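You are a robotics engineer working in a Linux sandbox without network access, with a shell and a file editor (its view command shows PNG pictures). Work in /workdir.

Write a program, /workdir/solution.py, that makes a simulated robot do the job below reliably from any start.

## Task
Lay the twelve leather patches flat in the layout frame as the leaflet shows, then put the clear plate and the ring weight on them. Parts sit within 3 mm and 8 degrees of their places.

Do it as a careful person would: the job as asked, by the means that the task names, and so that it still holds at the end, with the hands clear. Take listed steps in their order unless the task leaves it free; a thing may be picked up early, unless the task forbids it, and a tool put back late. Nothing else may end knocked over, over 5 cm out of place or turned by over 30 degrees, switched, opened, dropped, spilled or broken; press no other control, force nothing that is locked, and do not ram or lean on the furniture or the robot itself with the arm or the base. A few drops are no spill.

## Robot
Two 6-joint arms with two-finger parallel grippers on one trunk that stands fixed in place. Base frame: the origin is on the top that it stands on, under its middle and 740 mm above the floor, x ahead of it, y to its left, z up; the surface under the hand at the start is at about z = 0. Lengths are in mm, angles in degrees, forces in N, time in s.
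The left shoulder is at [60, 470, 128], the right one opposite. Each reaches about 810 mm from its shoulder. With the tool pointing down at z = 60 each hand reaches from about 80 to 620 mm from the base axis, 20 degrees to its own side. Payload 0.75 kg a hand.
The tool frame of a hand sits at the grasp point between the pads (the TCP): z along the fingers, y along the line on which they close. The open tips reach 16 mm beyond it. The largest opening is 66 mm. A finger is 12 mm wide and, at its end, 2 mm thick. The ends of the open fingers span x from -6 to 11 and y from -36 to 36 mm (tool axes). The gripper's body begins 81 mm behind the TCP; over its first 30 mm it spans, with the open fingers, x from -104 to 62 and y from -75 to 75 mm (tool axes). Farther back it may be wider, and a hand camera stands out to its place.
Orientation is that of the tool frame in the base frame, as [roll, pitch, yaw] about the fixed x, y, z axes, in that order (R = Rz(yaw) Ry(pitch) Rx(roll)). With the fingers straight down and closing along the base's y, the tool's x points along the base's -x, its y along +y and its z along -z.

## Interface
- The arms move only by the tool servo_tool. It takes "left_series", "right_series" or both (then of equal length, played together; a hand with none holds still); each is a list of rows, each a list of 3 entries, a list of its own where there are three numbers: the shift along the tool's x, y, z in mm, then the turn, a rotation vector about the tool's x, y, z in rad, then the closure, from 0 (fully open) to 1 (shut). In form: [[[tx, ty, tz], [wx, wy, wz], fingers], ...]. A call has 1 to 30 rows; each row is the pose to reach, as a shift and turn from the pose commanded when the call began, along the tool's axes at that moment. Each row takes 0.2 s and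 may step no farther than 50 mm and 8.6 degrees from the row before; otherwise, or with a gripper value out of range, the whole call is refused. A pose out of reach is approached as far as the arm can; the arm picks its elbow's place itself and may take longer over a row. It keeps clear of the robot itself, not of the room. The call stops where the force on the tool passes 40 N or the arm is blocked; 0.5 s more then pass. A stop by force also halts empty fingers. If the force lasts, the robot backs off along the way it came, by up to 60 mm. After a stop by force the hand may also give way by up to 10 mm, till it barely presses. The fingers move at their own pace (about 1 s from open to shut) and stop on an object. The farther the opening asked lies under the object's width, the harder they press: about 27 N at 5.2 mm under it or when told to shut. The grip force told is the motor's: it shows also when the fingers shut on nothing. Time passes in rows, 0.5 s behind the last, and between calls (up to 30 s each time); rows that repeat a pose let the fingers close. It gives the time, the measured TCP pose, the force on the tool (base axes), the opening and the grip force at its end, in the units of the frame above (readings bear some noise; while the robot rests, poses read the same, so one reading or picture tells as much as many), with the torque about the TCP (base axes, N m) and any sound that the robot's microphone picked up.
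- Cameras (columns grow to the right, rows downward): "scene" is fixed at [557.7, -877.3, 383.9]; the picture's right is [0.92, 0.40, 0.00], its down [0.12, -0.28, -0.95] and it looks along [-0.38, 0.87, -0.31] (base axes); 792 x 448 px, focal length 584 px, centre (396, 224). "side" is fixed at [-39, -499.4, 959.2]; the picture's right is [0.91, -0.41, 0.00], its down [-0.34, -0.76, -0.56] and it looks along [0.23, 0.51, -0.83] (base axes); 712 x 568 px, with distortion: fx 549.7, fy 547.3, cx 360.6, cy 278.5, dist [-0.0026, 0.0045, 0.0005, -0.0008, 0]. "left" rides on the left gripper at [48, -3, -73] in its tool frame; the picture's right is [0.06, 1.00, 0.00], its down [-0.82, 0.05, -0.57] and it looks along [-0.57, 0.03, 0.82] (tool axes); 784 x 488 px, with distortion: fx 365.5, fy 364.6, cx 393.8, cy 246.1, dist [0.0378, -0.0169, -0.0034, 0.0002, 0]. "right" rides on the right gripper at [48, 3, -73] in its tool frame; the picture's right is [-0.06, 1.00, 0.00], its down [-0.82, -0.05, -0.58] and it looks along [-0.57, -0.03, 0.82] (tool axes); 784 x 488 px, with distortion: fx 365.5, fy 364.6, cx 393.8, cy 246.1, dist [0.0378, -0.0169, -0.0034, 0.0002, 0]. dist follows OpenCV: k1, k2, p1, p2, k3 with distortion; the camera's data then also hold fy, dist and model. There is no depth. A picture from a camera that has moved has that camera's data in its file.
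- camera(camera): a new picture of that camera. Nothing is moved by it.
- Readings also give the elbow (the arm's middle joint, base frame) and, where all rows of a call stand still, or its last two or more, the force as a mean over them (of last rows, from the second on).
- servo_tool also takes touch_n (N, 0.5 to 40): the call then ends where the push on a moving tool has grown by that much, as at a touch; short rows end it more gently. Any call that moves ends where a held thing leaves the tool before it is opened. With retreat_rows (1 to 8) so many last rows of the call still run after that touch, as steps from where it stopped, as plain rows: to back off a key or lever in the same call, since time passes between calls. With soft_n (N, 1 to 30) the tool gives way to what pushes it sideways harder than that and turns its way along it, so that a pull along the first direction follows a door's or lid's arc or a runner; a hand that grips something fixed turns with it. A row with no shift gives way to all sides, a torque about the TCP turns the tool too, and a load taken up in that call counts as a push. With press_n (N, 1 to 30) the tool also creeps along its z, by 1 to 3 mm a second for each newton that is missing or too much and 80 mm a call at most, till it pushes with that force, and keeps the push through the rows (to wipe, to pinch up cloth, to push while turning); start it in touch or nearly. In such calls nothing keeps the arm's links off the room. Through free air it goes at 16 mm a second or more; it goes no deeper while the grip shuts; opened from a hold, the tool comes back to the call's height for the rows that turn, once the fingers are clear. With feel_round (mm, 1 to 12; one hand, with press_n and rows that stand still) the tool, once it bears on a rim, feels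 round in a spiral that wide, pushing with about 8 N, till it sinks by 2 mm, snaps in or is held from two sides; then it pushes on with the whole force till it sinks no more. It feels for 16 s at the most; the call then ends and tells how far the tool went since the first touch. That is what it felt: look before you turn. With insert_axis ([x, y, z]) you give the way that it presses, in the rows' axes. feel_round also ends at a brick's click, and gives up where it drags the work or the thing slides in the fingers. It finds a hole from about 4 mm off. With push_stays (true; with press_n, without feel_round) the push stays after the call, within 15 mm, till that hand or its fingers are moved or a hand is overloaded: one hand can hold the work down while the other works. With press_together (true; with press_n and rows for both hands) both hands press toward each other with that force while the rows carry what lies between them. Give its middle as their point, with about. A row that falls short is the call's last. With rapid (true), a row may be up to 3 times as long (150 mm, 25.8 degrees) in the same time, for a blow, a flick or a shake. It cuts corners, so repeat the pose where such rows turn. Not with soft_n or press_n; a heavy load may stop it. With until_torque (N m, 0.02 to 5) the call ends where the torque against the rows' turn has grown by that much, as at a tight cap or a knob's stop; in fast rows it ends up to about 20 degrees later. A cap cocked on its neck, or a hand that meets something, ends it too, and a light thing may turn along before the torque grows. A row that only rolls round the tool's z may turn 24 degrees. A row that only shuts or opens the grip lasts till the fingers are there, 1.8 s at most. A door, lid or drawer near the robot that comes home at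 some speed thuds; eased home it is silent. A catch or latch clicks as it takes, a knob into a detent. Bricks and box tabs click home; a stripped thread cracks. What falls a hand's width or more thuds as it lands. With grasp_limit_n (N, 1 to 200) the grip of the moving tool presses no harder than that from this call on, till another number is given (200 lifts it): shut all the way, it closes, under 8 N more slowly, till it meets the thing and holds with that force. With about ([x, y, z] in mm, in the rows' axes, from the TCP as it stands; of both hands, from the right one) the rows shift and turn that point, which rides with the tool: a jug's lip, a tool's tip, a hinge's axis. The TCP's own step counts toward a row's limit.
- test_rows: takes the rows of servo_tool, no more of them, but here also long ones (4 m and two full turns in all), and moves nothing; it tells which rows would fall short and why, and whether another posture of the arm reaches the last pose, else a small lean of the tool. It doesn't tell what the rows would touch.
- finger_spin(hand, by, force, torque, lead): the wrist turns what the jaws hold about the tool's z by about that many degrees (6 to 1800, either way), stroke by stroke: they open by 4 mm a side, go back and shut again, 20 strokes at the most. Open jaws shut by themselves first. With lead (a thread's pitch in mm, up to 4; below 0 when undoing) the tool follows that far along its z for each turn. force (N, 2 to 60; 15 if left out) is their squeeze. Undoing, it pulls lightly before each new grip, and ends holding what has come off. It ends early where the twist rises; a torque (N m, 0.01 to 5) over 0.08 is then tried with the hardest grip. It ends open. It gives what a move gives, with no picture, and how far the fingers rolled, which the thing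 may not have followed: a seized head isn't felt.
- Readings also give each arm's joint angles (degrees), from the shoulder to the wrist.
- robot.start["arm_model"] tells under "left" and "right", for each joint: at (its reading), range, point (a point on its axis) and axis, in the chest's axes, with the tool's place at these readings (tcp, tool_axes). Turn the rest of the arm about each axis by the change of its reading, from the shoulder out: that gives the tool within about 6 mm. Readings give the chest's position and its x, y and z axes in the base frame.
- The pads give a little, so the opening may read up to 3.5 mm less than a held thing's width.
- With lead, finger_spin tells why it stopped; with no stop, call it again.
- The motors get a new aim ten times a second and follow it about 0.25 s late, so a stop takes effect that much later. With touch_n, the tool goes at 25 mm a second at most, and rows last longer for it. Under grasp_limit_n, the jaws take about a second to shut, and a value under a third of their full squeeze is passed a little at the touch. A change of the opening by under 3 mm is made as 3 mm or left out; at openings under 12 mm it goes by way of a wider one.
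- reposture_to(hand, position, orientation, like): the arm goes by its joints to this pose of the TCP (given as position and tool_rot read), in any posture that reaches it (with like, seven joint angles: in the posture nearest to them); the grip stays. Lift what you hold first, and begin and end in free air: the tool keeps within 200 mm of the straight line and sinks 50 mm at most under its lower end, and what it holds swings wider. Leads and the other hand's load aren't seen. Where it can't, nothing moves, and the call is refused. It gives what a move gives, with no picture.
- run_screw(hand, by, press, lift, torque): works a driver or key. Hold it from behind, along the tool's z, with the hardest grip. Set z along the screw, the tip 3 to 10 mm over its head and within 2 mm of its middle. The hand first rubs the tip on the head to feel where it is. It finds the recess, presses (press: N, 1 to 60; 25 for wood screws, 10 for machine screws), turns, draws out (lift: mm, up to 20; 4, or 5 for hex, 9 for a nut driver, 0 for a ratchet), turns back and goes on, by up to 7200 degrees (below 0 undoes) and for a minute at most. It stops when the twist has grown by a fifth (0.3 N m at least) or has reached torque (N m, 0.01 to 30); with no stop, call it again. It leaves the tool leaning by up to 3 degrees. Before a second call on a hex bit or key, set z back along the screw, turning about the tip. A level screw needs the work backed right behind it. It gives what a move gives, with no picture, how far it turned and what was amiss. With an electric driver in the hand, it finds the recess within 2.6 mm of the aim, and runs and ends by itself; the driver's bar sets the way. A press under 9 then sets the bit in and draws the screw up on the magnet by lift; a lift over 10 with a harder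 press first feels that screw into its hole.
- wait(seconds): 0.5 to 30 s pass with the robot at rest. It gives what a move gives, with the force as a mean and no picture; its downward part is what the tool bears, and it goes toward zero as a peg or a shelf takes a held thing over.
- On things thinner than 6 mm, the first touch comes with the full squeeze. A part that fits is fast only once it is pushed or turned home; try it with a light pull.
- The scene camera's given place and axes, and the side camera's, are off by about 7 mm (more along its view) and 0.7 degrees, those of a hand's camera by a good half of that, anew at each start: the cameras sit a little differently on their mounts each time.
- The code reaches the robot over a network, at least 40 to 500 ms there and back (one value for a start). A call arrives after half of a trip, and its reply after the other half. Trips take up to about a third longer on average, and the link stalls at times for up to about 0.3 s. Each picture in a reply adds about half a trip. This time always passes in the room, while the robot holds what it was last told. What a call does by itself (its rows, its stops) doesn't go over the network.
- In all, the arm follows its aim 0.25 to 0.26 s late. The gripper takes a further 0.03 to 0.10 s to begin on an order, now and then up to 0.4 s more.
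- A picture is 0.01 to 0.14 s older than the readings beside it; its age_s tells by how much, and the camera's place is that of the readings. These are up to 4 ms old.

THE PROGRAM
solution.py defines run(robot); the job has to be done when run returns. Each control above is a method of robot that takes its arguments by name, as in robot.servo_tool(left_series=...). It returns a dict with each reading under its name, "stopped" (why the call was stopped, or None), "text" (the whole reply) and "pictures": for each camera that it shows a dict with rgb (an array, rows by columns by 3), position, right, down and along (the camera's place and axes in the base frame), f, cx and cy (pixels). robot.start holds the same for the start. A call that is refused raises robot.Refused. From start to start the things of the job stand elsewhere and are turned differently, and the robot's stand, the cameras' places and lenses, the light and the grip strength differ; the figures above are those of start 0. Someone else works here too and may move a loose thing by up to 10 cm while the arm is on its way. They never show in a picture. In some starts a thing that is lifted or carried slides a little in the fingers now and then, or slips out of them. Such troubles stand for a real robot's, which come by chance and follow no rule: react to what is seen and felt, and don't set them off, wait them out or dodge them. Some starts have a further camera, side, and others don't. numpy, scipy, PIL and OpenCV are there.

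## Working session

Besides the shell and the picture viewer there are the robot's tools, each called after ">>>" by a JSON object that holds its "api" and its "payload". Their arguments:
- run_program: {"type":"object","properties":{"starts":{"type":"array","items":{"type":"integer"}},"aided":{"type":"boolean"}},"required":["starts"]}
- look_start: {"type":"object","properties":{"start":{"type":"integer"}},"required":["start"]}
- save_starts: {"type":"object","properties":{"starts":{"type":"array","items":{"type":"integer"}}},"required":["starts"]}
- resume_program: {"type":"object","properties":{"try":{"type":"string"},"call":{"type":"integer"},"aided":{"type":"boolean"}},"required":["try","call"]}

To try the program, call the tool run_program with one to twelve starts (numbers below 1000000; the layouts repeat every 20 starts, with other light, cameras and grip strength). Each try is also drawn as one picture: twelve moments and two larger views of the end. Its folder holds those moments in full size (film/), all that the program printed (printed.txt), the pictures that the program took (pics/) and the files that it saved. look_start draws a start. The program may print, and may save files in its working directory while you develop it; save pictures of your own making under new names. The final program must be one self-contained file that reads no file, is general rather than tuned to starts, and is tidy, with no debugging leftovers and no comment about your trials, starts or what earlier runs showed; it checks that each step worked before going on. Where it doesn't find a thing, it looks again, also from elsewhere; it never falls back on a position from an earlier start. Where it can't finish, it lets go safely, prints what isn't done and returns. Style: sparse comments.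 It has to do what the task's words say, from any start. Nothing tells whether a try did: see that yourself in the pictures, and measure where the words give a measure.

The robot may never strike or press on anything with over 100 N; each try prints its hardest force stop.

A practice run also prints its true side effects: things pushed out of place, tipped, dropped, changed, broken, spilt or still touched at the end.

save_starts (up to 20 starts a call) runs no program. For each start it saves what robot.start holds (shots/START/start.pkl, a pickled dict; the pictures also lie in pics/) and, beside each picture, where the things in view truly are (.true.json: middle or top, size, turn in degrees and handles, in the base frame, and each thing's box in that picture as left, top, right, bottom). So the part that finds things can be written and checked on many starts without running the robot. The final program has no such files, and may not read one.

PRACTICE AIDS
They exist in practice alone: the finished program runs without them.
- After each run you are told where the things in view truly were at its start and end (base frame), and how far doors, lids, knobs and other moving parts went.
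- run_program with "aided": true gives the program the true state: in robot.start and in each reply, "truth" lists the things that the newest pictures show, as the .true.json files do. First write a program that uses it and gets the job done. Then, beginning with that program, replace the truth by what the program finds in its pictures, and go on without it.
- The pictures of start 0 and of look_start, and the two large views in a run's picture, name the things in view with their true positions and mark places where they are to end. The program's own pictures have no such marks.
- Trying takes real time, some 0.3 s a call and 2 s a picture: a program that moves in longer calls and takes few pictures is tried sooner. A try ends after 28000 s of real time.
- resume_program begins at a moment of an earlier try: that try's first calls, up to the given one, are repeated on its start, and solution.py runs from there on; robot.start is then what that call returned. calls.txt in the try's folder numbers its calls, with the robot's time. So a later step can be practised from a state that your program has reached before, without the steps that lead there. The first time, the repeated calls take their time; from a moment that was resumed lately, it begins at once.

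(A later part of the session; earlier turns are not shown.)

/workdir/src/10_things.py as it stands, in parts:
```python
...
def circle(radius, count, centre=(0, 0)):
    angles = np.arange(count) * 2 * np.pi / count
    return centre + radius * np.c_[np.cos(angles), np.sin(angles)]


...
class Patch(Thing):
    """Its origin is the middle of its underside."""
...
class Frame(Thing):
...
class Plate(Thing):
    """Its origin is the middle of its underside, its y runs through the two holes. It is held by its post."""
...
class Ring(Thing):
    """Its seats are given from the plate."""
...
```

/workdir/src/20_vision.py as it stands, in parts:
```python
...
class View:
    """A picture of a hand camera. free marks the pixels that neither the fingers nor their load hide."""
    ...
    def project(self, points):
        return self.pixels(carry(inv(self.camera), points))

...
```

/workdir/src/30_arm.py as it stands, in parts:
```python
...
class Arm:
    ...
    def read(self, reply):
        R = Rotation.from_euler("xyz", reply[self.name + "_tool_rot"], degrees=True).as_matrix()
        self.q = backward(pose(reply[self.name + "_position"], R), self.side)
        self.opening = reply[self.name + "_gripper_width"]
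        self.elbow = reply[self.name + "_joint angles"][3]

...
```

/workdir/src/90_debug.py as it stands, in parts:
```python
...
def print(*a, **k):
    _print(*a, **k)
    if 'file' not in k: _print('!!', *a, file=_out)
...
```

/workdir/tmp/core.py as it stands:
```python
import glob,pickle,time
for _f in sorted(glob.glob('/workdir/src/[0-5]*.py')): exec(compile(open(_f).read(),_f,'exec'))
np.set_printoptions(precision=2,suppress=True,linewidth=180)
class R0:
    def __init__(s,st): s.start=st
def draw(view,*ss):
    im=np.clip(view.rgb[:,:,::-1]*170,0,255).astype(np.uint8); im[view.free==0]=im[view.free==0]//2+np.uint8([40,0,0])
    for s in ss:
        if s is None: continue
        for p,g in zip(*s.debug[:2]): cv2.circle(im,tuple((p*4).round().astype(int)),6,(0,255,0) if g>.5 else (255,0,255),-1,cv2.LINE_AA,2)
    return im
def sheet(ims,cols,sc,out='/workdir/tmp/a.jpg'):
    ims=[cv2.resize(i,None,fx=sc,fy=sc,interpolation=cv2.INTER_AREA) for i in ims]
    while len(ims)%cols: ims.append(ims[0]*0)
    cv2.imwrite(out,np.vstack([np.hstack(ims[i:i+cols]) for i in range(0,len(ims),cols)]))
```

View /workdir/runs/021_start4/film.png

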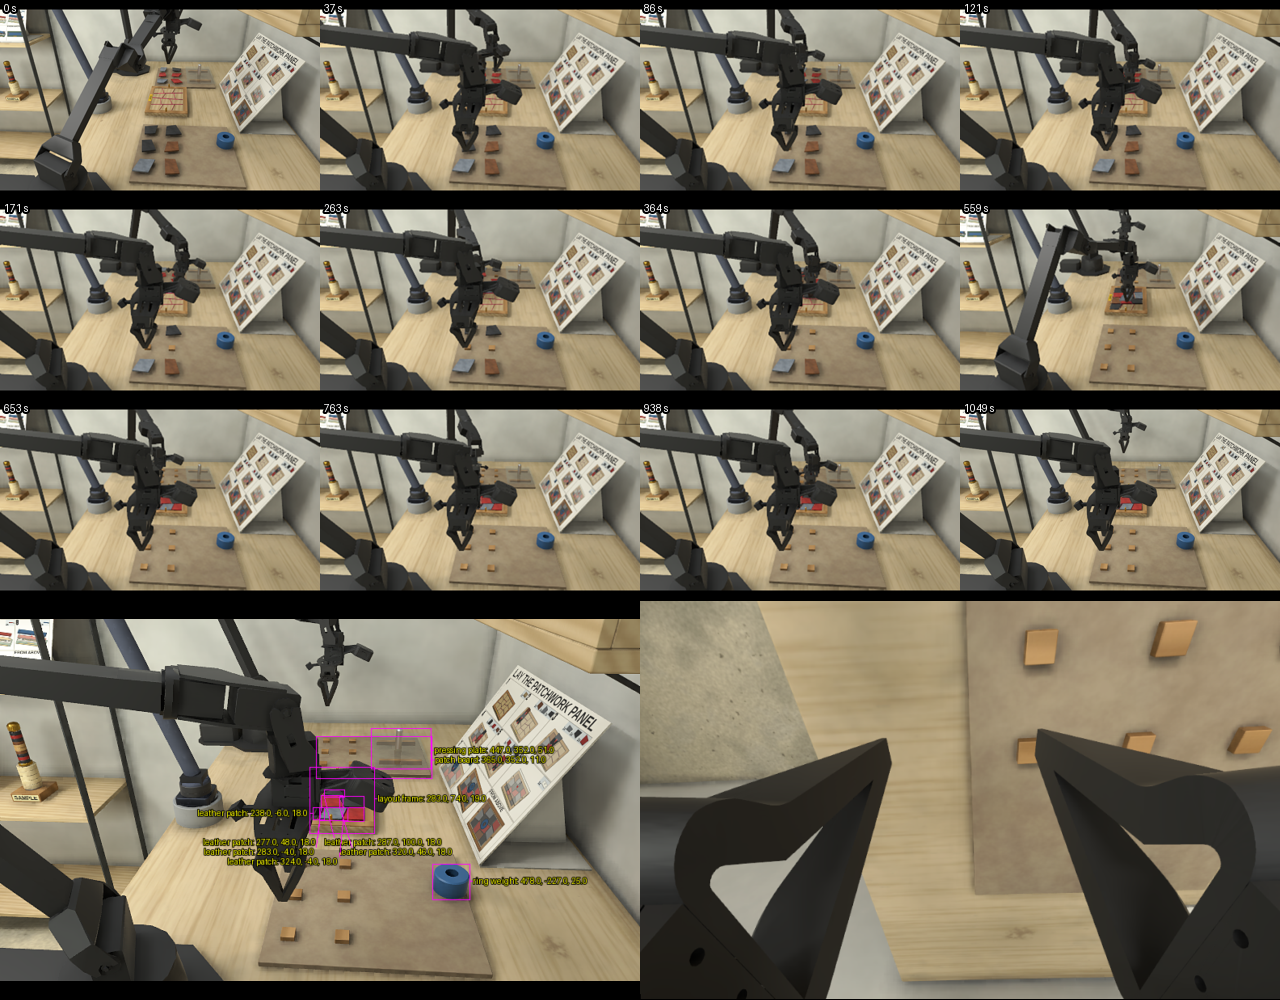

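```bash
cd /workdir && cat > tmp/vw.py <<'E'
# exec after core. RV(run) gives .views (dicts), .view(rec) -> View, .truth(n)
import os
class RV:
    def __init__(s,d):
        s.d=sorted(glob.glob('/workdir/runs/%03d_*'%d))[-1] if isinstance(d,int) else glob.glob('/workdir/runs/'+d+'*')[0]
        s.log=pickle.load(open(s.d+'/log.pkl','rb')); s.views=pickle.load(open(s.d+'/views.pkl','rb'))
        files=[f for f in sorted(glob.glob(s.d+'/pics/*.png'),key=lambda f:int(os.path.basename(f).split('_')[0])) if not os.path.basename(f).startswith('000_')]
        cams=[i for i,l in enumerate(s.log) if l[0]=='camera']
        s.file=dict(zip(cams,files[len(files)-len(cams):] if len(files)>len(cams) else files))
        s.patches=[Patch(c,r) for c in range(4) for r in range(3)]
        s.things={t.name:t for t in s.patches+[Frame(s.patches),Plate(),Ring()]}
    def view(s,r):
        class A: mount=r['mount']; opening=r['opening']; camera=r['cam']; wood=r['wood']; tool=r['tool']
        p=dict(s.log[r['n']][2]['pictures'][r['arm']],rgb=cv2.imread(s.file[r['n']])[:,:,::-1].copy())
        return View(p,A)
    def truth(s,n,T):
        tr=s.log[n][2].get('truth'); tr=tr.get('things',tr) if isinstance(tr,dict) else tr
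        return tr and min((t for t in tr if 'leather' in t['name']),key=lambda t:norm(np.array(t['centre'][:2])-T[:2,3]),default=None)
def crop(v,pts,good,centre,half=110,sc=3,lines=()):
    im=np.clip(v.rgb[:,:,::-1]*190,0,255).astype(np.uint8)
    M=np.float32([[sc,0,(half-centre[0])*sc],[0,sc,(half*.8-centre[1])*sc]])
    im=cv2.warpAffine(im,M,(2*half*sc,int(1.6*half*sc)),flags=cv2.INTER_CUBIC)
    for L,c in lines: cv2.polylines(im,[((L@M[:,:2].T+M[:,2])*4).round().astype(np.int32)],True,c,1,cv2.LINE_AA,2)
    for p,g in zip(pts@M[:,:2].T+M[:,2],good): cv2.circle(im,tuple((p*4).round().astype(int)),7,(0,255,0) if g>.5 else (255,0,255),-1,cv2.LINE_AA,2)
    return im
E
cat > tmp/t16.py <<'E'
exec(open('/workdir/tmp/core.py').read()); exec(open('/workdir/tmp/vw.py').read())
R=RV(21); ch=[r for r in R.views if r['who']=='check']
print([(i,R.truth(r['n'],r['guess'])['tilt']) for i,r in enumerate(ch) if R.truth(r['n'],r['guess'])['tilt']])
ims=[]
for i in (0,3,13,15):
    r=ch[i]; v=R.view(r); th=R.things[r['name']]; T=r['seen'][0]
    ims.append(crop(v,r['seen'][3],r['seen'][4],v.project(T[:3,3])))
    print(i,r['name'],r['seen'][1])
sheet(ims,2,1)
E
python3 tmp/t16.py
```

```text
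[]
0 black patch of column 1 0.9230769230769231
3 red patch of column 2 1.0
13 black patch of column 2 0.8285714285714286
15 grey patch of column 2 1.0
```

View /workdir/tmp/a.jpg

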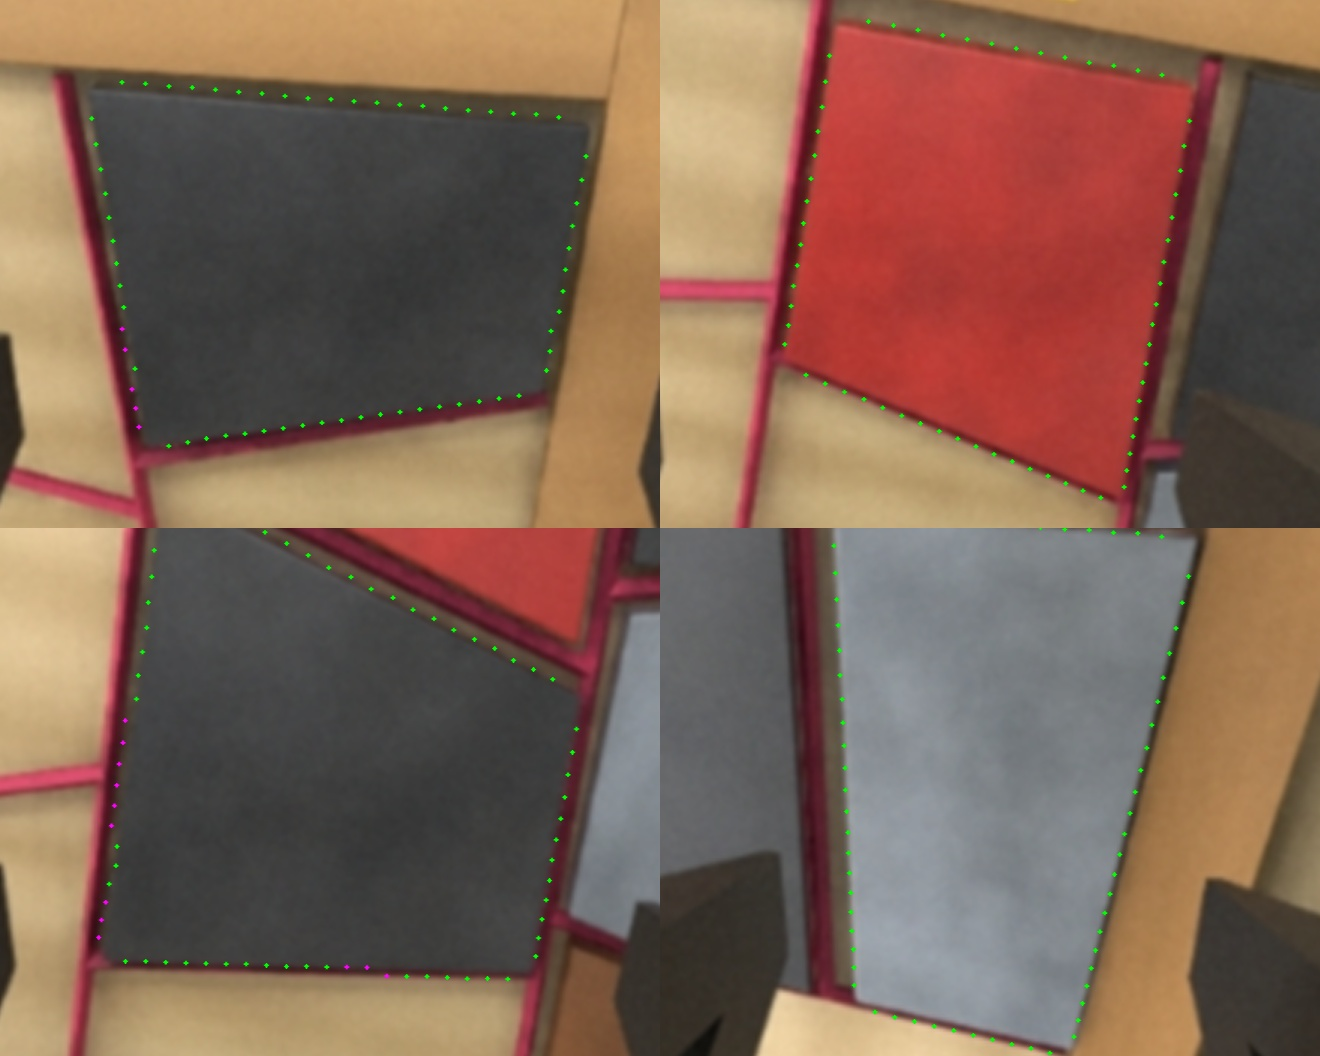

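```bash
cd /workdir && wc -l src/*.py && cat src/00_head.py src/05_hand.py src/10_things.py
```

```text
   83 src/00_head.py
   29 src/05_hand.py
  230 src/10_things.py
  280 src/20_vision.py
  334 src/30_arm.py
  168 src/40_table.py
  299 src/50_job.py
   87 src/90_debug.py
 1510 total
"""Lay twelve leather patches in the layout frame, then put on the clear plate and the ring weight.

Poses are 4x4 matrices in the base frame, lengths are in mm and angles in degrees. A "shift" is six
numbers: a move, and a turn about the thing's own origin. The hand cameras find every thing by its
edges, and each sighting also calibrates the arm that made it.
"""
from contextlib import suppress
from copy import copy

import cv2
import numpy as np
from numpy.linalg import inv, norm
from scipy.spatial.transform import Rotation

RAD = np.pi / 180


class Trouble(Exception):
    """A step did not work."""


class Unseen(Trouble):
    """The fingers do not hold their load as they should."""


class Missing(Trouble):
    """There is nothing left to try."""


def turn(vector):
    return cv2.Rodrigues(np.asarray(vector, float) * RAD)[0]


def turn_of(R):
    return Rotation.from_matrix(R).as_rotvec() / RAD


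def pose(p=(0, 0, 0), R=np.eye(3)):
    T = np.eye(4)
    T[:3, :3], T[:3, 3] = R, p
    return T


def level(p, yaw):
    return pose(p, turn([0, 0, yaw]))


def yaw_of(T):
    return np.arctan2(T[1, 0], T[0, 0]) / RAD


def tilt_of(T):
    return np.arccos(np.clip(T[2, 2], -1, 1)) / RAD


def carry(T, points):
    return np.asarray(points) @ T[:3, :3].T + T[:3, 3]


def shifted(T, shift):
    return pose(T[:3, 3] + shift[:3], turn(shift[3:]) @ T[:3, :3])


def shift_between(A, B):
    return np.r_[B[:3, 3] - A[:3, 3], turn_of(B[:3, :3] @ A[:3, :3].T)]


def raised(T, dz):
    return pose([0, 0, dz]) @ T


def unit(v):
    return v / norm(v, axis=-1, keepdims=True)


def spread(move, height, tilt, yaw):
    return np.diag(np.square([move, move, height, tilt, tilt, yaw], dtype=float))


def footprint(T, corners):
    return corners @ T[:2, :2].T + T[:2, 3]


# ---------------------------------------------------------------- the hand

DOWN = np.diag([-1., 1., -1.])
TIPS = np.array([3.8, 0, 16.])
FULL_OPENING = 66.


def hand_pose(point, yaw=0., pitch=0., beyond=0.):
    """The tool pointing down with its fingertips at the point, or so far beyond it. Pitch leans the wrist back."""
    return pose(point, turn([0, 0, yaw]) @ turn([0, -pitch, 0]) @ DOWN) @ pose([0, 0, beyond] - TIPS)


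def finger_corners(opening):
    """Per finger, in the tool frame: up its outer edge, the tip's three corners, up its inner edge."""
    shape = np.array([[14.69, 14.91, -14], [8.81, 1.44, 16], [8.81, 0, 16], [-1.26, 0, 16], [-12.02, 2.95, -14]])
    return [(shape + [0, opening / 2, 0]) * [1, side, 1] for side in (1, -1)]


def tip_corners(T, opening):
    return carry(T, np.vstack([finger[1:4] for finger in finger_corners(opening)]))


class Grip:
    """A way to hold a thing: the tool's pose in the thing's frame, the width held and the play round it."""

    def __init__(self, cost, tool, width, play):
        self.cost, self.tool, self.width, self.play = cost, tool, width, min(play, FULL_OPENING - width)


# ---------------------------------------------------------------- the things, as edge models

class Outline:
    """Edge points of a thing, each with the foot of the wall under it and that wall's facing.

    brighter is 1 or -1 where the side that the wall faces is known to be the brighter or darker one.
    clear marks edges of clear plastic, which show by their tint alone.
    """

    def __init__(self, rows):
        rows = np.concatenate(rows)
        self.top, self.foot, self.along, self.facing = (rows[:, i:i + 3] for i in (0, 3, 6, 9))
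        self.brighter, self.clear = rows[:, 12], rows[:, 13] > 0


def wall(a, b, top, foot, gap=3., skip=3., slope=0., brighter=0, clear=False):
    """Outline rows of a straight wall from a to b that faces to the right of that way."""
    a, b = np.asarray(a, float), np.asarray(b, float)
    length, along = norm(b - a), unit(b - a)
    facing = np.array([along[1], -along[0]])
    steps = np.linspace(skip, length - skip, max(2, int((length - 2 * skip) / gap) + 1))
    return np.array([[*p, top, *(p + slope * facing), foot, *along, 0, *facing, 0, brighter, clear]
                     for p in a + steps[:, None] * along])


def circle(radius, count, centre=(0, 0)):
    angles = np.arange(count) * 2 * np.pi / count
    return centre + radius * np.c_[np.cos(angles), np.sin(angles)]


def hoop(radius, top, foot, count, centre=(0, 0), outward=1, brighter=0, clear=False):
    """Outline rows of a round wall."""
    return np.array([[*p, top, *p, foot, -y, x, 0, x, y, 0, brighter, clear]
                     for p, (x, y) in zip(circle(radius, count, centre), circle(outward, count))])


def sides(corners):
    return list(zip(corners, np.roll(corners, -1, axis=0)))


def box(x0, x1, y0, y1):
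    return np.array([[x0, y0], [x1, y0], [x1, y1], [x0, y1]], float)


def inset(corners, by):
    """The counter-clockwise polygon with each side moved inward by its own amount."""
    normals = np.array([unit(b - a)[::-1] * [-1, 1] for a, b in sides(corners)])
    offsets = (normals * corners).sum(1) + by
    return np.array([np.linalg.solve(normals[[i - 1, i]], offsets[[i - 1, i]]) for i in range(len(corners))])


def room_inside(polygon, points):
    """How far each point lies inside a counter-clockwise convex polygon; below 0 when outside."""
    return np.min([(points - a) @ (unit(b - a)[::-1] * [-1, 1]) for a, b in sides(polygon)], 0)


class Thing:
    """pose is where it was last seen, lost whether it has to be looked for, rest its place once laid in the frame.

    A part is carried lift above its seat, and lined up with its lowest point poise above it.
    """
    colour, heavy = None, False
    smear, faint, probes = 2., .1, 28
    least_agree, least_share = .75, .5
    pose = rest = slot = None
    lost, misfits = True, 0

    def outline(self, eye):
        return self.edges

    def hull(self):
        return np.array([[*c, z] for c in self.corners for z in (0, self.height)])

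    def blocks(self):
        return [(self.corners, self.height)]

    def fits(self, seen):
        return seen is not None and seen.agree > self.least_agree and seen.share > self.least_share


# The frame's x runs from its FRONT label to its back, its y to the left.
FRAME_HALF = (85., 125.)
WELL_HALF = (68., 106.2)
RIM_Z, FLOOR_Z = 18.4, 16.
RIB_TOP, RIB_SLOPE = .62, .51
PATCH_THICK = 4.5
BOARD_Z, PEDESTAL_Z, PEDESTAL_RADIUS = 9., 17., 13.
LONG_RIBS = [(45.73, 60.26), (4.28, -7.36), (-58.28, -48.82)]
CROSS_RIBS = [[(-20.94, -32.05), (17.70, 29.60)], [(-25.40, -11.08), (33.05, 25.73)],
              [(-23.89, -33.11), (23.82, 7.54)], [(-27.80, -15.94), (21.57, 31.59)]]
CROSS_SPANS = [(55, 105), (0, 55), (-55, 0), (-105, -55)]
COLOURS = [("black", "grey", "brown"), ("red", "black", "grey"), ("brown", "red", "black"), ("black", "grey", "red")]
PATCH_INSET = {True: 2.2, False: 2.4}
PIN_Y, PIN_TOP = 115.8, 37.
PLATE_THICK, HOLE_RADIUS, BAR_Z = 5.5, 4., 21.
POST_RADIUS, POST_TOP = 9., 60.
POST_HEAD = [(POST_RADIUS, 57.), (5.9, POST_TOP)]
RING_RADIUS, BORE_RADIUS, RING_HEIGHT, RING_BEVEL = 27., 10., 32., 2.


def cell_corners(column, row):
    """Rib middles and rim faces round a cell, counter-clockwise, and which of its sides are ribs."""
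    def line(a, b):
        return np.cross([*a, 1.], [*b, 1.])
    x, y = WELL_HALF
    lengthwise = [line((-70, a), (70, b)) for a, b in [(y, y), *LONG_RIBS, (-y, -y)]]
    y0, y1 = CROSS_SPANS[column]
    crosswise = [line((a, y0), (b, y1)) for a, b in [(-x, -x), *CROSS_RIBS[column], (x, x)]]
    lines = [lengthwise[column + 1], crosswise[row + 1], lengthwise[column], crosswise[row]]
    corners = np.array([np.cross(lines[i - 1], lines[i]) for i in range(4)])
    return corners[:, :2] / corners[:, 2:], np.array([column < 3, row < 2, column > 0, row > 0])


class Patch(Thing):
    """Its origin is the middle of its underside."""
    height, usual_z, yaws, likely = PATCH_THICK, BOARD_Z, range(0, 360, 6), 1.3
    lift, poise, squeeze = 39., 4.6, 12

    def __init__(self, column, row):
        shade = COLOURS[column][row]
        self.name = "%s patch of column %d" % (shade, column + 1)
        self.colour = "neutral" if shade in ("black", "grey") else shade
        cell, self.ribbed = cell_corners(column, row)
        self.cell = inset(cell, RIB_TOP * self.ribbed)
        corners = inset(cell, [PATCH_INSET[r] for r in self.ribbed])
        moments = cv2.moments(corners.astype(np.float32))
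        middle = np.array([moments["m10"], moments["m01"]]) / moments["m00"]
        self.corners, self.seats = corners - middle, [pose([*middle, FLOOR_Z])]
        self.edges = Outline([wall(a, b, self.height, 0, gap=2.5) for a, b in sides(self.corners)])
        self.grips = [grip for edge in (2, 3) for grip in self.grips_at(edge)]

    def grips_at(self, edge):
        """Grips with one pad flat on this edge and the other on the edge opposite."""
        (a, b), (c, d) = sides(self.corners)[edge], sides(self.corners)[edge - 2]
        near, far = unit(b - a)[::-1] * [1, -1], unit(d - c)[::-1] * [1, -1]
        wedge = np.arccos(-near @ far) / RAD
        ends = np.array([near * (a @ near), -near * (c @ far) / (-near @ far)])
        width = norm(ends[0] - ends[1]) + 5 * np.tan(wedge * RAD)
        for sign in (1, -1):
            yaw = np.arctan2(-sign * near[0], sign * near[1]) / RAD
            cost = wedge + 4 * max(width - 56, 0) + abs(yaw) / 8
            for pitch, play, extra in ((0, 14, 0), (0, 4, 20), (16, 14, 70)):
                yield Grip(cost + extra, hand_pose([*ends.mean(0), -.8], yaw, pitch), width, play)

    def room(self, rest):
        return room_inside(self.cell, footprint(rest, self.corners))

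    def lies_well(self, rest):
        return self.room(rest).min() > .25 and carry(rest, self.hull()[::2])[:, 2].max() < FLOOR_Z + 1.8


class Frame(Thing):
    name = "layout frame"
    height, usual_z, yaws, likely = RIM_Z, 0., range(-45, 46, 3), .5
    probes, least_agree, least_share = 180, .65, .05
    corners = box(-FRAME_HALF[0], FRAME_HALF[0], -FRAME_HALF[1], FRAME_HALF[1])

    def __init__(self, patches):
        self.patches = patches
        self.rim = [wall(a, b, RIM_Z, RIM_Z, gap=4) for a, b in sides(self.corners)]
        self.rim += [wall(a, b, RIM_Z, RIM_Z, skip=2) for a, b in sides(box(-82.6, -70.5, -30, 30))]
        self.empty = [[wall(b, a, RIM_Z, FLOOR_Z, skip=5, slope=RIB_SLOPE * rib, brighter=int(rib))
                       for (a, b), rib in zip(sides(p.cell), p.ribbed)] for p in patches]

    def outline(self, eye):
        """The rim, the walls of the empty cells, and the far edges of the patches that are laid."""
        rows, top = list(self.rim), FLOOR_Z + PATCH_THICK
        for patch, empty in zip(self.patches, self.empty):
            rows += empty if patch.rest is None else [
                wall(a, b, top, top, gap=4) for a, b in sides(footprint(patch.rest, patch.corners))
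                if (eye[:2] - a) @ (unit(b - a)[::-1] * [-1, 1]) > 0]
        return Outline(rows)

    def blocks(self):
        return super().blocks() + [(circle(8, 8, (0, y)), PIN_TOP) for y in (-PIN_Y, PIN_Y)]


def round_grips(z, width, pitch_cost, yaw_cost):
    return [Grip(pitch_cost * pitch + yaw_cost * abs(np.sin(yaw * RAD)), hand_pose([0, 0, z], yaw, pitch, 14), width, 24)
            for yaw in range(0, 360, 15) for pitch in (0, 8, 16, 24, 30)]


class Plate(Thing):
    """Its origin is the middle of its underside, its y runs through the two holes. It is held by its post."""
    name, heavy = "clear plate", True
    height, usual_z = PLATE_THICK, BAR_Z
    smear, faint, least_agree, least_share = 4., .13, .6, .25
    lift, poise, squeeze = 36., 21., 200
    corners = box(-70, 70, -125, 125)
    seats = [level([0, 0, FLOOR_Z + PATCH_THICK], yaw) for yaw in (0, 180)]

    def __init__(self):
        rows = [wall(a, b, self.height, 0, gap=5, brighter=-1, clear=True) for a, b in sides(self.corners)]
        rows += [hoop(HOLE_RADIUS, self.height, 0, 12, (0, y), -1, -1, True) for y in (-PIN_Y, PIN_Y)]
        rows += [hoop(radius, z, z, 20) for radius, z in POST_HEAD]
        self.edges = Outline(rows)
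        self.grips = round_grips(45, 2 * POST_RADIUS, 1.5, 30)

    def hull(self):
        return np.array([[*p, z] for p in circle(POST_RADIUS, 12) for z in (self.height, POST_TOP)])

    def blocks(self):
        return super().blocks() + [(circle(POST_RADIUS, 8), POST_TOP)]

    def lies_well(self, rest):
        holes = carry(rest, [[0, -PIN_Y, 0], [0, PIN_Y, 0]])
        return abs(abs(holes) - [0, PIN_Y, FLOOR_Z + PATCH_THICK]).max() < 2.5 and tilt_of(rest) < 2


class Ring(Thing):
    """Its seats are given from the plate."""
    name, colour, heavy = "ring weight", "blue", True
    height, usual_z, yaws, likely = RING_HEIGHT, BOARD_Z / 2, (0,), .9
    least_agree, least_share = .6, .3
    lift, poise, squeeze = 66., 60., 200
    corners = circle(RING_RADIUS, 16)
    seats = [level([0, 0, PLATE_THICK], yaw) for yaw in range(0, 360, 15)]

    def __init__(self):
        self.grips = round_grips(19, 2 * RING_RADIUS, 1, 0)

    def outline(self, eye):
        low, high = (hoop(RING_RADIUS, z, z, 48) for z in (RING_BEVEL, self.height - RING_BEVEL))
        near = ((eye - low[:, :3]) * low[:, 9:12]).sum(1) > 0
        return Outline([low[near], high[~near], hoop(BORE_RADIUS, self.height, self.height, 20, outward=-1)])

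    def lies_well(self, rest):
        return norm(rest[:2, 3]) < 4 and abs(rest[2, 3] - FLOOR_Z - PATCH_THICK - PLATE_THICK) < 4
```

```bash
cd /workdir && cat src/20_vision.py
```

```text
# ---------------------------------------------------------------- pictures

# Colours as (log red/green, log blue/green), less the same for the wood of the table.
SHADES = {"wood": (0, .02), "rim": (.11, -.17), "neutral": (-.16, .29), "brown": (.23, -.07),
          "red": (.7, .2), "rib": (.7, .52), "blue": (-.5, .5)}


def chroma(rgb):
    logs = np.log(rgb + .02)
    return logs[..., ::2] - logs[..., 1:2]


def tint(rgb):
    """A grey picture in which the clear plate is a little brighter than what lies behind it."""
    return chroma(rgb) @ np.float32([[-2.3] * 3, [.35] * 3])


def sample(image, px):
    px = px.astype(np.float32)
    return cv2.remap(image, px[..., 0], px[..., 1], cv2.INTER_LINEAR, borderMode=cv2.BORDER_REPLICATE)


class View:
    """A picture of a hand camera. free marks the pixels that neither the fingers nor their load hide."""

    def __init__(self, picture, arm):
        self.arm = arm
        self.focal = np.array([picture["f"], picture.get("fy", picture["f"])])
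        self.centre = np.array([picture["cx"], picture["cy"]])
        self.dist = picture.get("dist", np.zeros(5))
        self.rgb = cv2.GaussianBlur(picture["rgb"].astype(np.float32) / 255, (0, 0), .7)
        self.free = np.zeros(self.rgb.shape[:2], np.uint8)
        self.free[4:-4, 4:-4] = 1
        for outer, *tip, inner in finger_corners(arm.opening + 1):
            out = [0, np.sign(outer[1]), 0]
            far = [outer + np.multiply(out, 30) + [6, 0, -15], outer + np.multiply(out, 70) + [6, 0, -15]]
            rim = self.pixels(carry(inv(arm.mount), [*far[::-1], outer, *tip, inner]))
            rim = np.vstack([rim, rim[-1] + 3 * (rim[-1] - rim[-2])])
            self.hide(np.vstack([rim, [rim[0, 0], rim[-1, 1]]]))
        self.bright = np.percentile(self.rgb[::4, ::4, 1][self.free[::4, ::4] > 0], 80)
        self.rgb /= self.bright

    @property
    def camera(self):
        return self.arm.camera

    def pixels(self, points):
        xy = np.clip(points[..., :2] / np.maximum(points[..., 2:], 1), -1.5, 1.5)
        x, y = xy[..., 0], xy[..., 1]
        k1, k2, p1, p2, k3 = self.dist
        r = x * x + y * y
        radial = 1 + r * (k1 + r * (k2 + r * k3))
        bent = [x * radial + 2 * p1 * x * y + p2 * (r + 2 * x * x), y * radial + p1 * (r + 2 * y * y) + 2 * p2 * x * y]
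        return np.stack(bent, -1) * self.focal + self.centre

    def project(self, points):
        return self.pixels(carry(inv(self.camera), points))

    def hide(self, polygon, margin=4):
        polygon = [polygon.round().astype(np.int32)]
        cv2.fillPoly(self.free, polygon, 0)
        cv2.polylines(self.free, polygon, True, 0, 2 * margin + 1)

    def without(self, thing, T):
        view = copy(self)
        view.free = self.free.copy()
        view.hide(cv2.convexHull(self.project(carry(T, thing.hull())).astype(np.float32))[:, 0])
        return view

    def shows(self, px):
        return cv2.remap(self.free, *np.moveaxis(np.atleast_2d(px.T).T.astype(np.float32)[None], -1, 0),
                         cv2.INTER_NEAREST)[0] > 0

    def wood(self):
        return np.median(chroma(self.rgb[::4, ::4][self.free[::4, ::4] > 0]), 0)

    def shade(self, rgb, name):
        """How surely each colour is of the named shade rather than any other, from 0 to 1."""
        tone = chroma(rgb) - self.arm.wood
        far = {k: norm(tone - np.float32(v), axis=-1) for k, v in SHADES.items()}
        own = far.pop(name)
        return np.clip(.5 + (np.min(list(far.values()), 0) - own) / .12, 0, 1)

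    def profiles(self, px, normal, reach, smear):
        """Colours across each edge point, in half pixels, averaged along the edge."""
        steps = np.arange(-reach, reach + .1, .5)
        across = px[:, None] + steps[:, None] * normal[:, None]
        slides = np.linspace(-smear, smear, 2 * int(smear / 1.5) + 1)
        return sum(sample(self.rgb, across + s * (normal[:, ::-1] * [1, -1])[:, None]) for s in slides) / len(slides)


class Sighting:
    """info: how well each direction of the pose was seen; pull: how the picture still pulls against the guess.

    share is the part of the thing's edges that was in view, agree the part of those that the picture bore out.
    """

    def __init__(self, T, info, pull, agree, share):
        self.pose, self.info, self.pull, self.agree, self.share = T, info, pull, agree, share


def edge_candidates(view, thing, T, reach):
    """For each visible edge point: its pixel, normal and place, and the edges near it with their merits.

    Where a wall is in view, an edge in the picture may be its foot or its top, so it counts as either.
    """
    eye = carry(inv(T), view.camera[:3, 3])
    edges = thing.outline(eye)
    wall_seen = ((eye - edges.foot) * edges.facing).sum(1) > 0
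    points = carry(T, np.where(wall_seen[:, None], edges.foot, edges.top))
    px, top = view.project(points), view.project(carry(T, edges.top))
    normal = unit((view.project(points + edges.along @ T[:3, :3].T) - px)[:, ::-1] * [1, -1] + 1e-9)
    outward = view.project(points + edges.facing @ T[:3, :3].T) - px
    normal *= np.where((outward * normal).sum(1) < 0, -1, 1)[:, None]
    keep = view.shows(px) & view.shows(top)
    if keep.sum() < 20:
        return None
    px, top, normal, points, brighter, clear = (a[keep] for a in (px, top, normal, points, edges.brighter, edges.clear))
    crease = np.clip(((px - top) * normal).sum(1), 0, 20)[:, None]
    span = reach + int(crease.max()) + 4
    colours = view.profiles(px, normal, span, thing.smear)
    rise = np.gradient(np.where(clear[:, None, None], tint(colours), colours), axis=1) * 2
    strength = np.sqrt(norm(rise, axis=2))
    before, after = np.roll(strength, 1, 1), np.roll(strength, -1, 1)
    place = np.arange(-span, span + .1, .5) + .25 * (before - after) / np.minimum(before + after - 2 * strength, -1e-6)
    strength *= np.where(rise[..., 1] * brighter[:, None] < 0, .2, 1)
    peaks = np.minimum(strength, np.where(clear, .27, 9)[:, None]) * (strength >= before) * (strength > after)
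    own = .25 + .75 * view.shade(colours, thing.colour) if thing.colour else np.ones_like(peaks)

    def beside(values, by):
        columns = np.arange(values.shape[1]) + np.round(2 * by).astype(int)
        return np.take_along_axis(values, np.clip(columns + np.zeros((len(px), 1), int), 0, values.shape[1] - 1), 1)

    as_foot = peaks * beside(own, -crease - 2.5), beside(strength, -crease)
    as_top = peaks * beside(own, np.array(-2.5)) * .9 * (crease > 1) * (brighter[:, None] == 0), beside(strength, crease)
    offsets = np.hstack([place, place + crease])
    clarity = np.hstack([as_foot[0], as_top[0]]) * (abs(offsets) <= reach)
    merit = clarity * (1 + .5 * np.minimum(np.hstack([as_foot[1], as_top[1]]) / (clarity + 1e-6), 1))
    order = np.argsort(-merit, 1)[:, :8]
    return px, normal, points, keep.mean(), *(np.take_along_axis(a, order, 1) for a in (offsets, merit, clarity))


def track(view, thing, guess, doubt, reaches=(12, 4, 3)):
    """Fit the thing's edges to the picture, starting from a guess with the covariance doubt."""
    shift, prior = np.zeros(6), inv(doubt)
    for reach in reaches:
        T = shifted(guess, shift)
        found = edge_candidates(view, thing, T, reach)
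        if found is None:
            return None
        px, normal, points, share, offsets, merit, clarity = found
        moves = [np.broadcast_to(axis, points.shape) for axis in np.eye(3)]
        moves += [np.cross(axis * RAD, points - T[:3, 3]) for axis in np.eye(3)]
        J = np.stack([((view.project(points + .1 * m) - px) * normal).sum(1) * 10 for m in moves], 1)
        step, rows = np.zeros(6), np.arange(len(px))
        for width in np.geomspace(reach, max(reach / 5, .7), 7):
            best = np.argmax(merit * np.exp(-.5 * ((offsets - (J @ step)[:, None]) / (width + .7)) ** 2), 1)
            seen, clear = offsets[rows, best], np.clip((clarity[rows, best] - thing.faint) / .06, 0, 1)
            weight = clear / (1 + ((seen - J @ step) / width) ** 2) ** 2 / max(1, width / 2) ** 2
            info = J.T @ (J * weight[:, None])
            step = np.linalg.solve(info + prior, J.T @ (weight * seen) - prior @ shift)
        good = clear * (abs(seen - J @ step) < 1)
        shift = shift_between(guess, shifted(T, step))
    result = Sighting(shifted(guess, shift), info, prior @ shift, good.mean(), share)
    result.debug = (px + normal * np.clip(seen, -9, 9)[:, None], good, seen - J @ step, clarity[rows, best], points, normal)
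    return result


def search(view, thing, z, centre, radius, scales, keep=6):
    """The likeliest level poses of a thing with its foot at height z, from a top-down copy of the picture."""
    reach = int(norm(thing.corners, axis=1).max() * max(scales) / 2) + 5
    count = int(radius / 2)
    axis = np.arange(-2 * (count + reach), 2 * (count + reach) + 1.)
    ground = np.stack(np.meshgrid(axis + centre[0], axis + centre[1], [z + thing.height], indexing="ij"), -1)[:, :, 0]
    px = view.project(ground).astype(np.float32)
    flat = sample(cv2.GaussianBlur(view.rgb, (0, 0), .8), px)
    free = cv2.remap(view.free, px[..., 0], px[..., 1], cv2.INTER_NEAREST)[::2, ::2] > 0
    dx, dy = (cv2.Sobel(flat, -1, *order) / 8 for order in ((0, 1), (1, 0)))
    layers = []
    for angle in np.arange(8) * np.pi / 8:
        c, s = np.float32(np.cos(angle)), np.float32(np.sin(angle))
        across = np.maximum(norm(dx * c + dy * s, axis=2) - norm(dy * c - dx * s, axis=2), 0)
        across = cv2.GaussianBlur(cv2.dilate(np.sqrt(np.minimum(across / .04, 1)), np.ones((3, 3))), (0, 0), 1.2)
        layers.append(np.where(free, across[::2, ::2], np.float32(.35)))
    edges = thing.outline(carry(inv(pose([*centre, z])), view.camera[:3, 3]))
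    pick = np.flatnonzero(abs(edges.top[:, 2] - thing.height) < 3)[::max(1, len(edges.top) // thing.probes)]
    spots, facing = edges.top[pick, :2], np.arctan2(edges.facing[pick, 1], edges.facing[pick, 0])
    if thing.colour:
        shade = np.where(free, view.shade(flat[::2, ::2], thing.colour), .5).astype(np.float32)
        layers += [shade, -shade / 2]
        outward = edges.facing[pick, :2]
        spots = np.vstack([spots, spots - 3 * outward, spots + 5 * outward])
    size = 2 * count + 1
    best, which, trials = np.full((size, size), -9, np.float32), np.zeros((size, size), int), []
    for scale in scales:
        for yaw in thing.yaws:
            kinds = np.round((facing + yaw * RAD) * 8 / np.pi).astype(int) % 8
            kinds = np.r_[kinds, np.repeat([8, 9], len(kinds))]
            total = np.zeros((size, size), np.float32)
            for (i, j), kind in zip(np.round(spots @ turn([0, 0, yaw])[:2, :2].T * scale / 2).astype(int) + reach, kinds):
                total += layers[kind][i:i + size, j:j + size]
            total /= len(facing)
            which[total > best] = len(trials)
            best = np.maximum(best, total)
            trials.append((scale, yaw))
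    found, eye = [], view.camera[:3, 3]
    for _ in range(keep):
        i, j = np.unravel_index(best.argmax(), best.shape)
        scale, yaw = trials[which[i, j]]
        top = eye + ([centre[0] + 2 * (i - count), centre[1] + 2 * (j - count), z + thing.height] - eye) / scale
        if best[i, j] > thing.likely:
            found.append(level(top - [0, 0, thing.height], yaw))
        best[max(i - 4, 0):i + 5, max(j - 4, 0):j + 5] = -9
    return found


def search_plate(view, plate, centre, radius, keep=4):
    """The likeliest level poses of the plate: the head of its post is a bright disc, its outline a step in tint."""
    grey = np.where(view.free > 0, tint(cv2.GaussianBlur(view.rgb, (0, 0), .8))[..., 0], np.float32(np.nan))
    axis, head = np.arange(-radius, radius + 1., 2), POST_HEAD[0][1]
    spots = np.stack(np.meshgrid(axis + centre[0], axis + centre[1], [plate.usual_z + head]), -1)[:, :, 0]
    inner, outer = (np.sort([sample(grey, view.project(spots + [*p, 0])) for p in circle(r, 10)], 0) for r in (5, 14))
    discs = np.nan_to_num(inner[1] - outer[-2] + 0 * inner[-1])
    rim, facing = plate.edges.top[plate.edges.clear], plate.edges.facing[plate.edges.clear]
    eye, found = view.camera[:3, 3], []
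    for _ in range(keep):
        i, j = np.unravel_index(discs.argmax(), discs.shape)
        if discs[i, j] < .07:
            break
        discs[max(i - 8, 0):i + 9, max(j - 8, 0):j + 9] = 0
        ray = (spots[i, j] - eye) / (spots[i, j, 2] - eye[2])
        trials = [level(eye + ray * (z + head - eye[2]) - [0, 0, head], yaw)
                  for z in (0, 7, 14, 21, 27) for yaw in range(0, 180, 2)]
        inside, outside = (sample(grey, view.project(np.array([carry(T, rim + by * facing) for T in trials])))
                           for by in (-4, 4))
        scores = np.nan_to_num(np.exp(-((inside - outside - .13) / .09) ** 2) - .3).mean(1)
        found.append(trials[scores.argmax()])
    return found


def find_mount(picture, arm):
    """The camera's true place on the hand, from the outline of the open fingers."""
    view = View(picture, arm)
    view.rgb = np.log(view.rgb.mean(2) + .1)
    points, along = [], []
    for (e, d, a, b, c), side in zip(finger_corners(arm.opening), (1, -1)):
        for p, q in ((e, d), (a, b), (b, c)):
            points += [p + (q - p) * f for f in np.linspace(.12, .88, 12)]
            along += [unit(q - p) * side] * 12
    points, along = np.array(points), np.array(along)

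    def outline(shift):
        T = inv(shifted(arm.mount, shift))
        px = view.pixels(carry(T, points))
        return px, unit((view.pixels(carry(T, points + along)) - px)[:, ::-1] * [-1, 1])

    def contrast(shift):
        px, normal = outline(shift)
        outside, inside = sample(view.rgb, np.array([px + 5 * normal, px - 5 * normal]))
        return np.clip(outside - inside, 0, .5).mean()

    axis = np.arange(-14, 14.1, 2)
    shift = max((np.r_[x, y, z, 0, 0, 0] for x in axis for y in axis for z in axis), key=contrast)
    view.rgb, prior = np.exp(view.rgb), inv(spread(5, 5, .3, .3))
    for reach in (10, 6, 4, 3, 3):
        px, normal = outline(shift)
        J = np.stack([((outline(shift + .01 * e)[0] - px) * normal).sum(1) * 100 for e in np.eye(6)], 1)
        grey = view.profiles(px, normal, reach + 1, 2)
        rise, rows = grey[:, 2:] - grey[:, :-2], np.arange(len(px))
        best = np.argmax(rise[:, 1:-1], 1) + 1
        a, b, c = (rise[rows, best + i] for i in (-1, 0, 1))
        seen = (best - 1) / 2 - reach + np.clip(.25 * (a - c) / np.minimum(a - 2 * b + c, -1e-6), -.5, .5)
        step = np.zeros(6)
        for width in np.geomspace(reach, reach / 6, 5):
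            weight = 4 / (1 + ((seen - J @ step) / width) ** 2) ** 2
            step = np.linalg.solve(J.T @ (J * weight[:, None]) + prior, J.T @ (weight * seen) - prior @ shift)
        shift = shift + step
    return shifted(arm.mount, shift)
```

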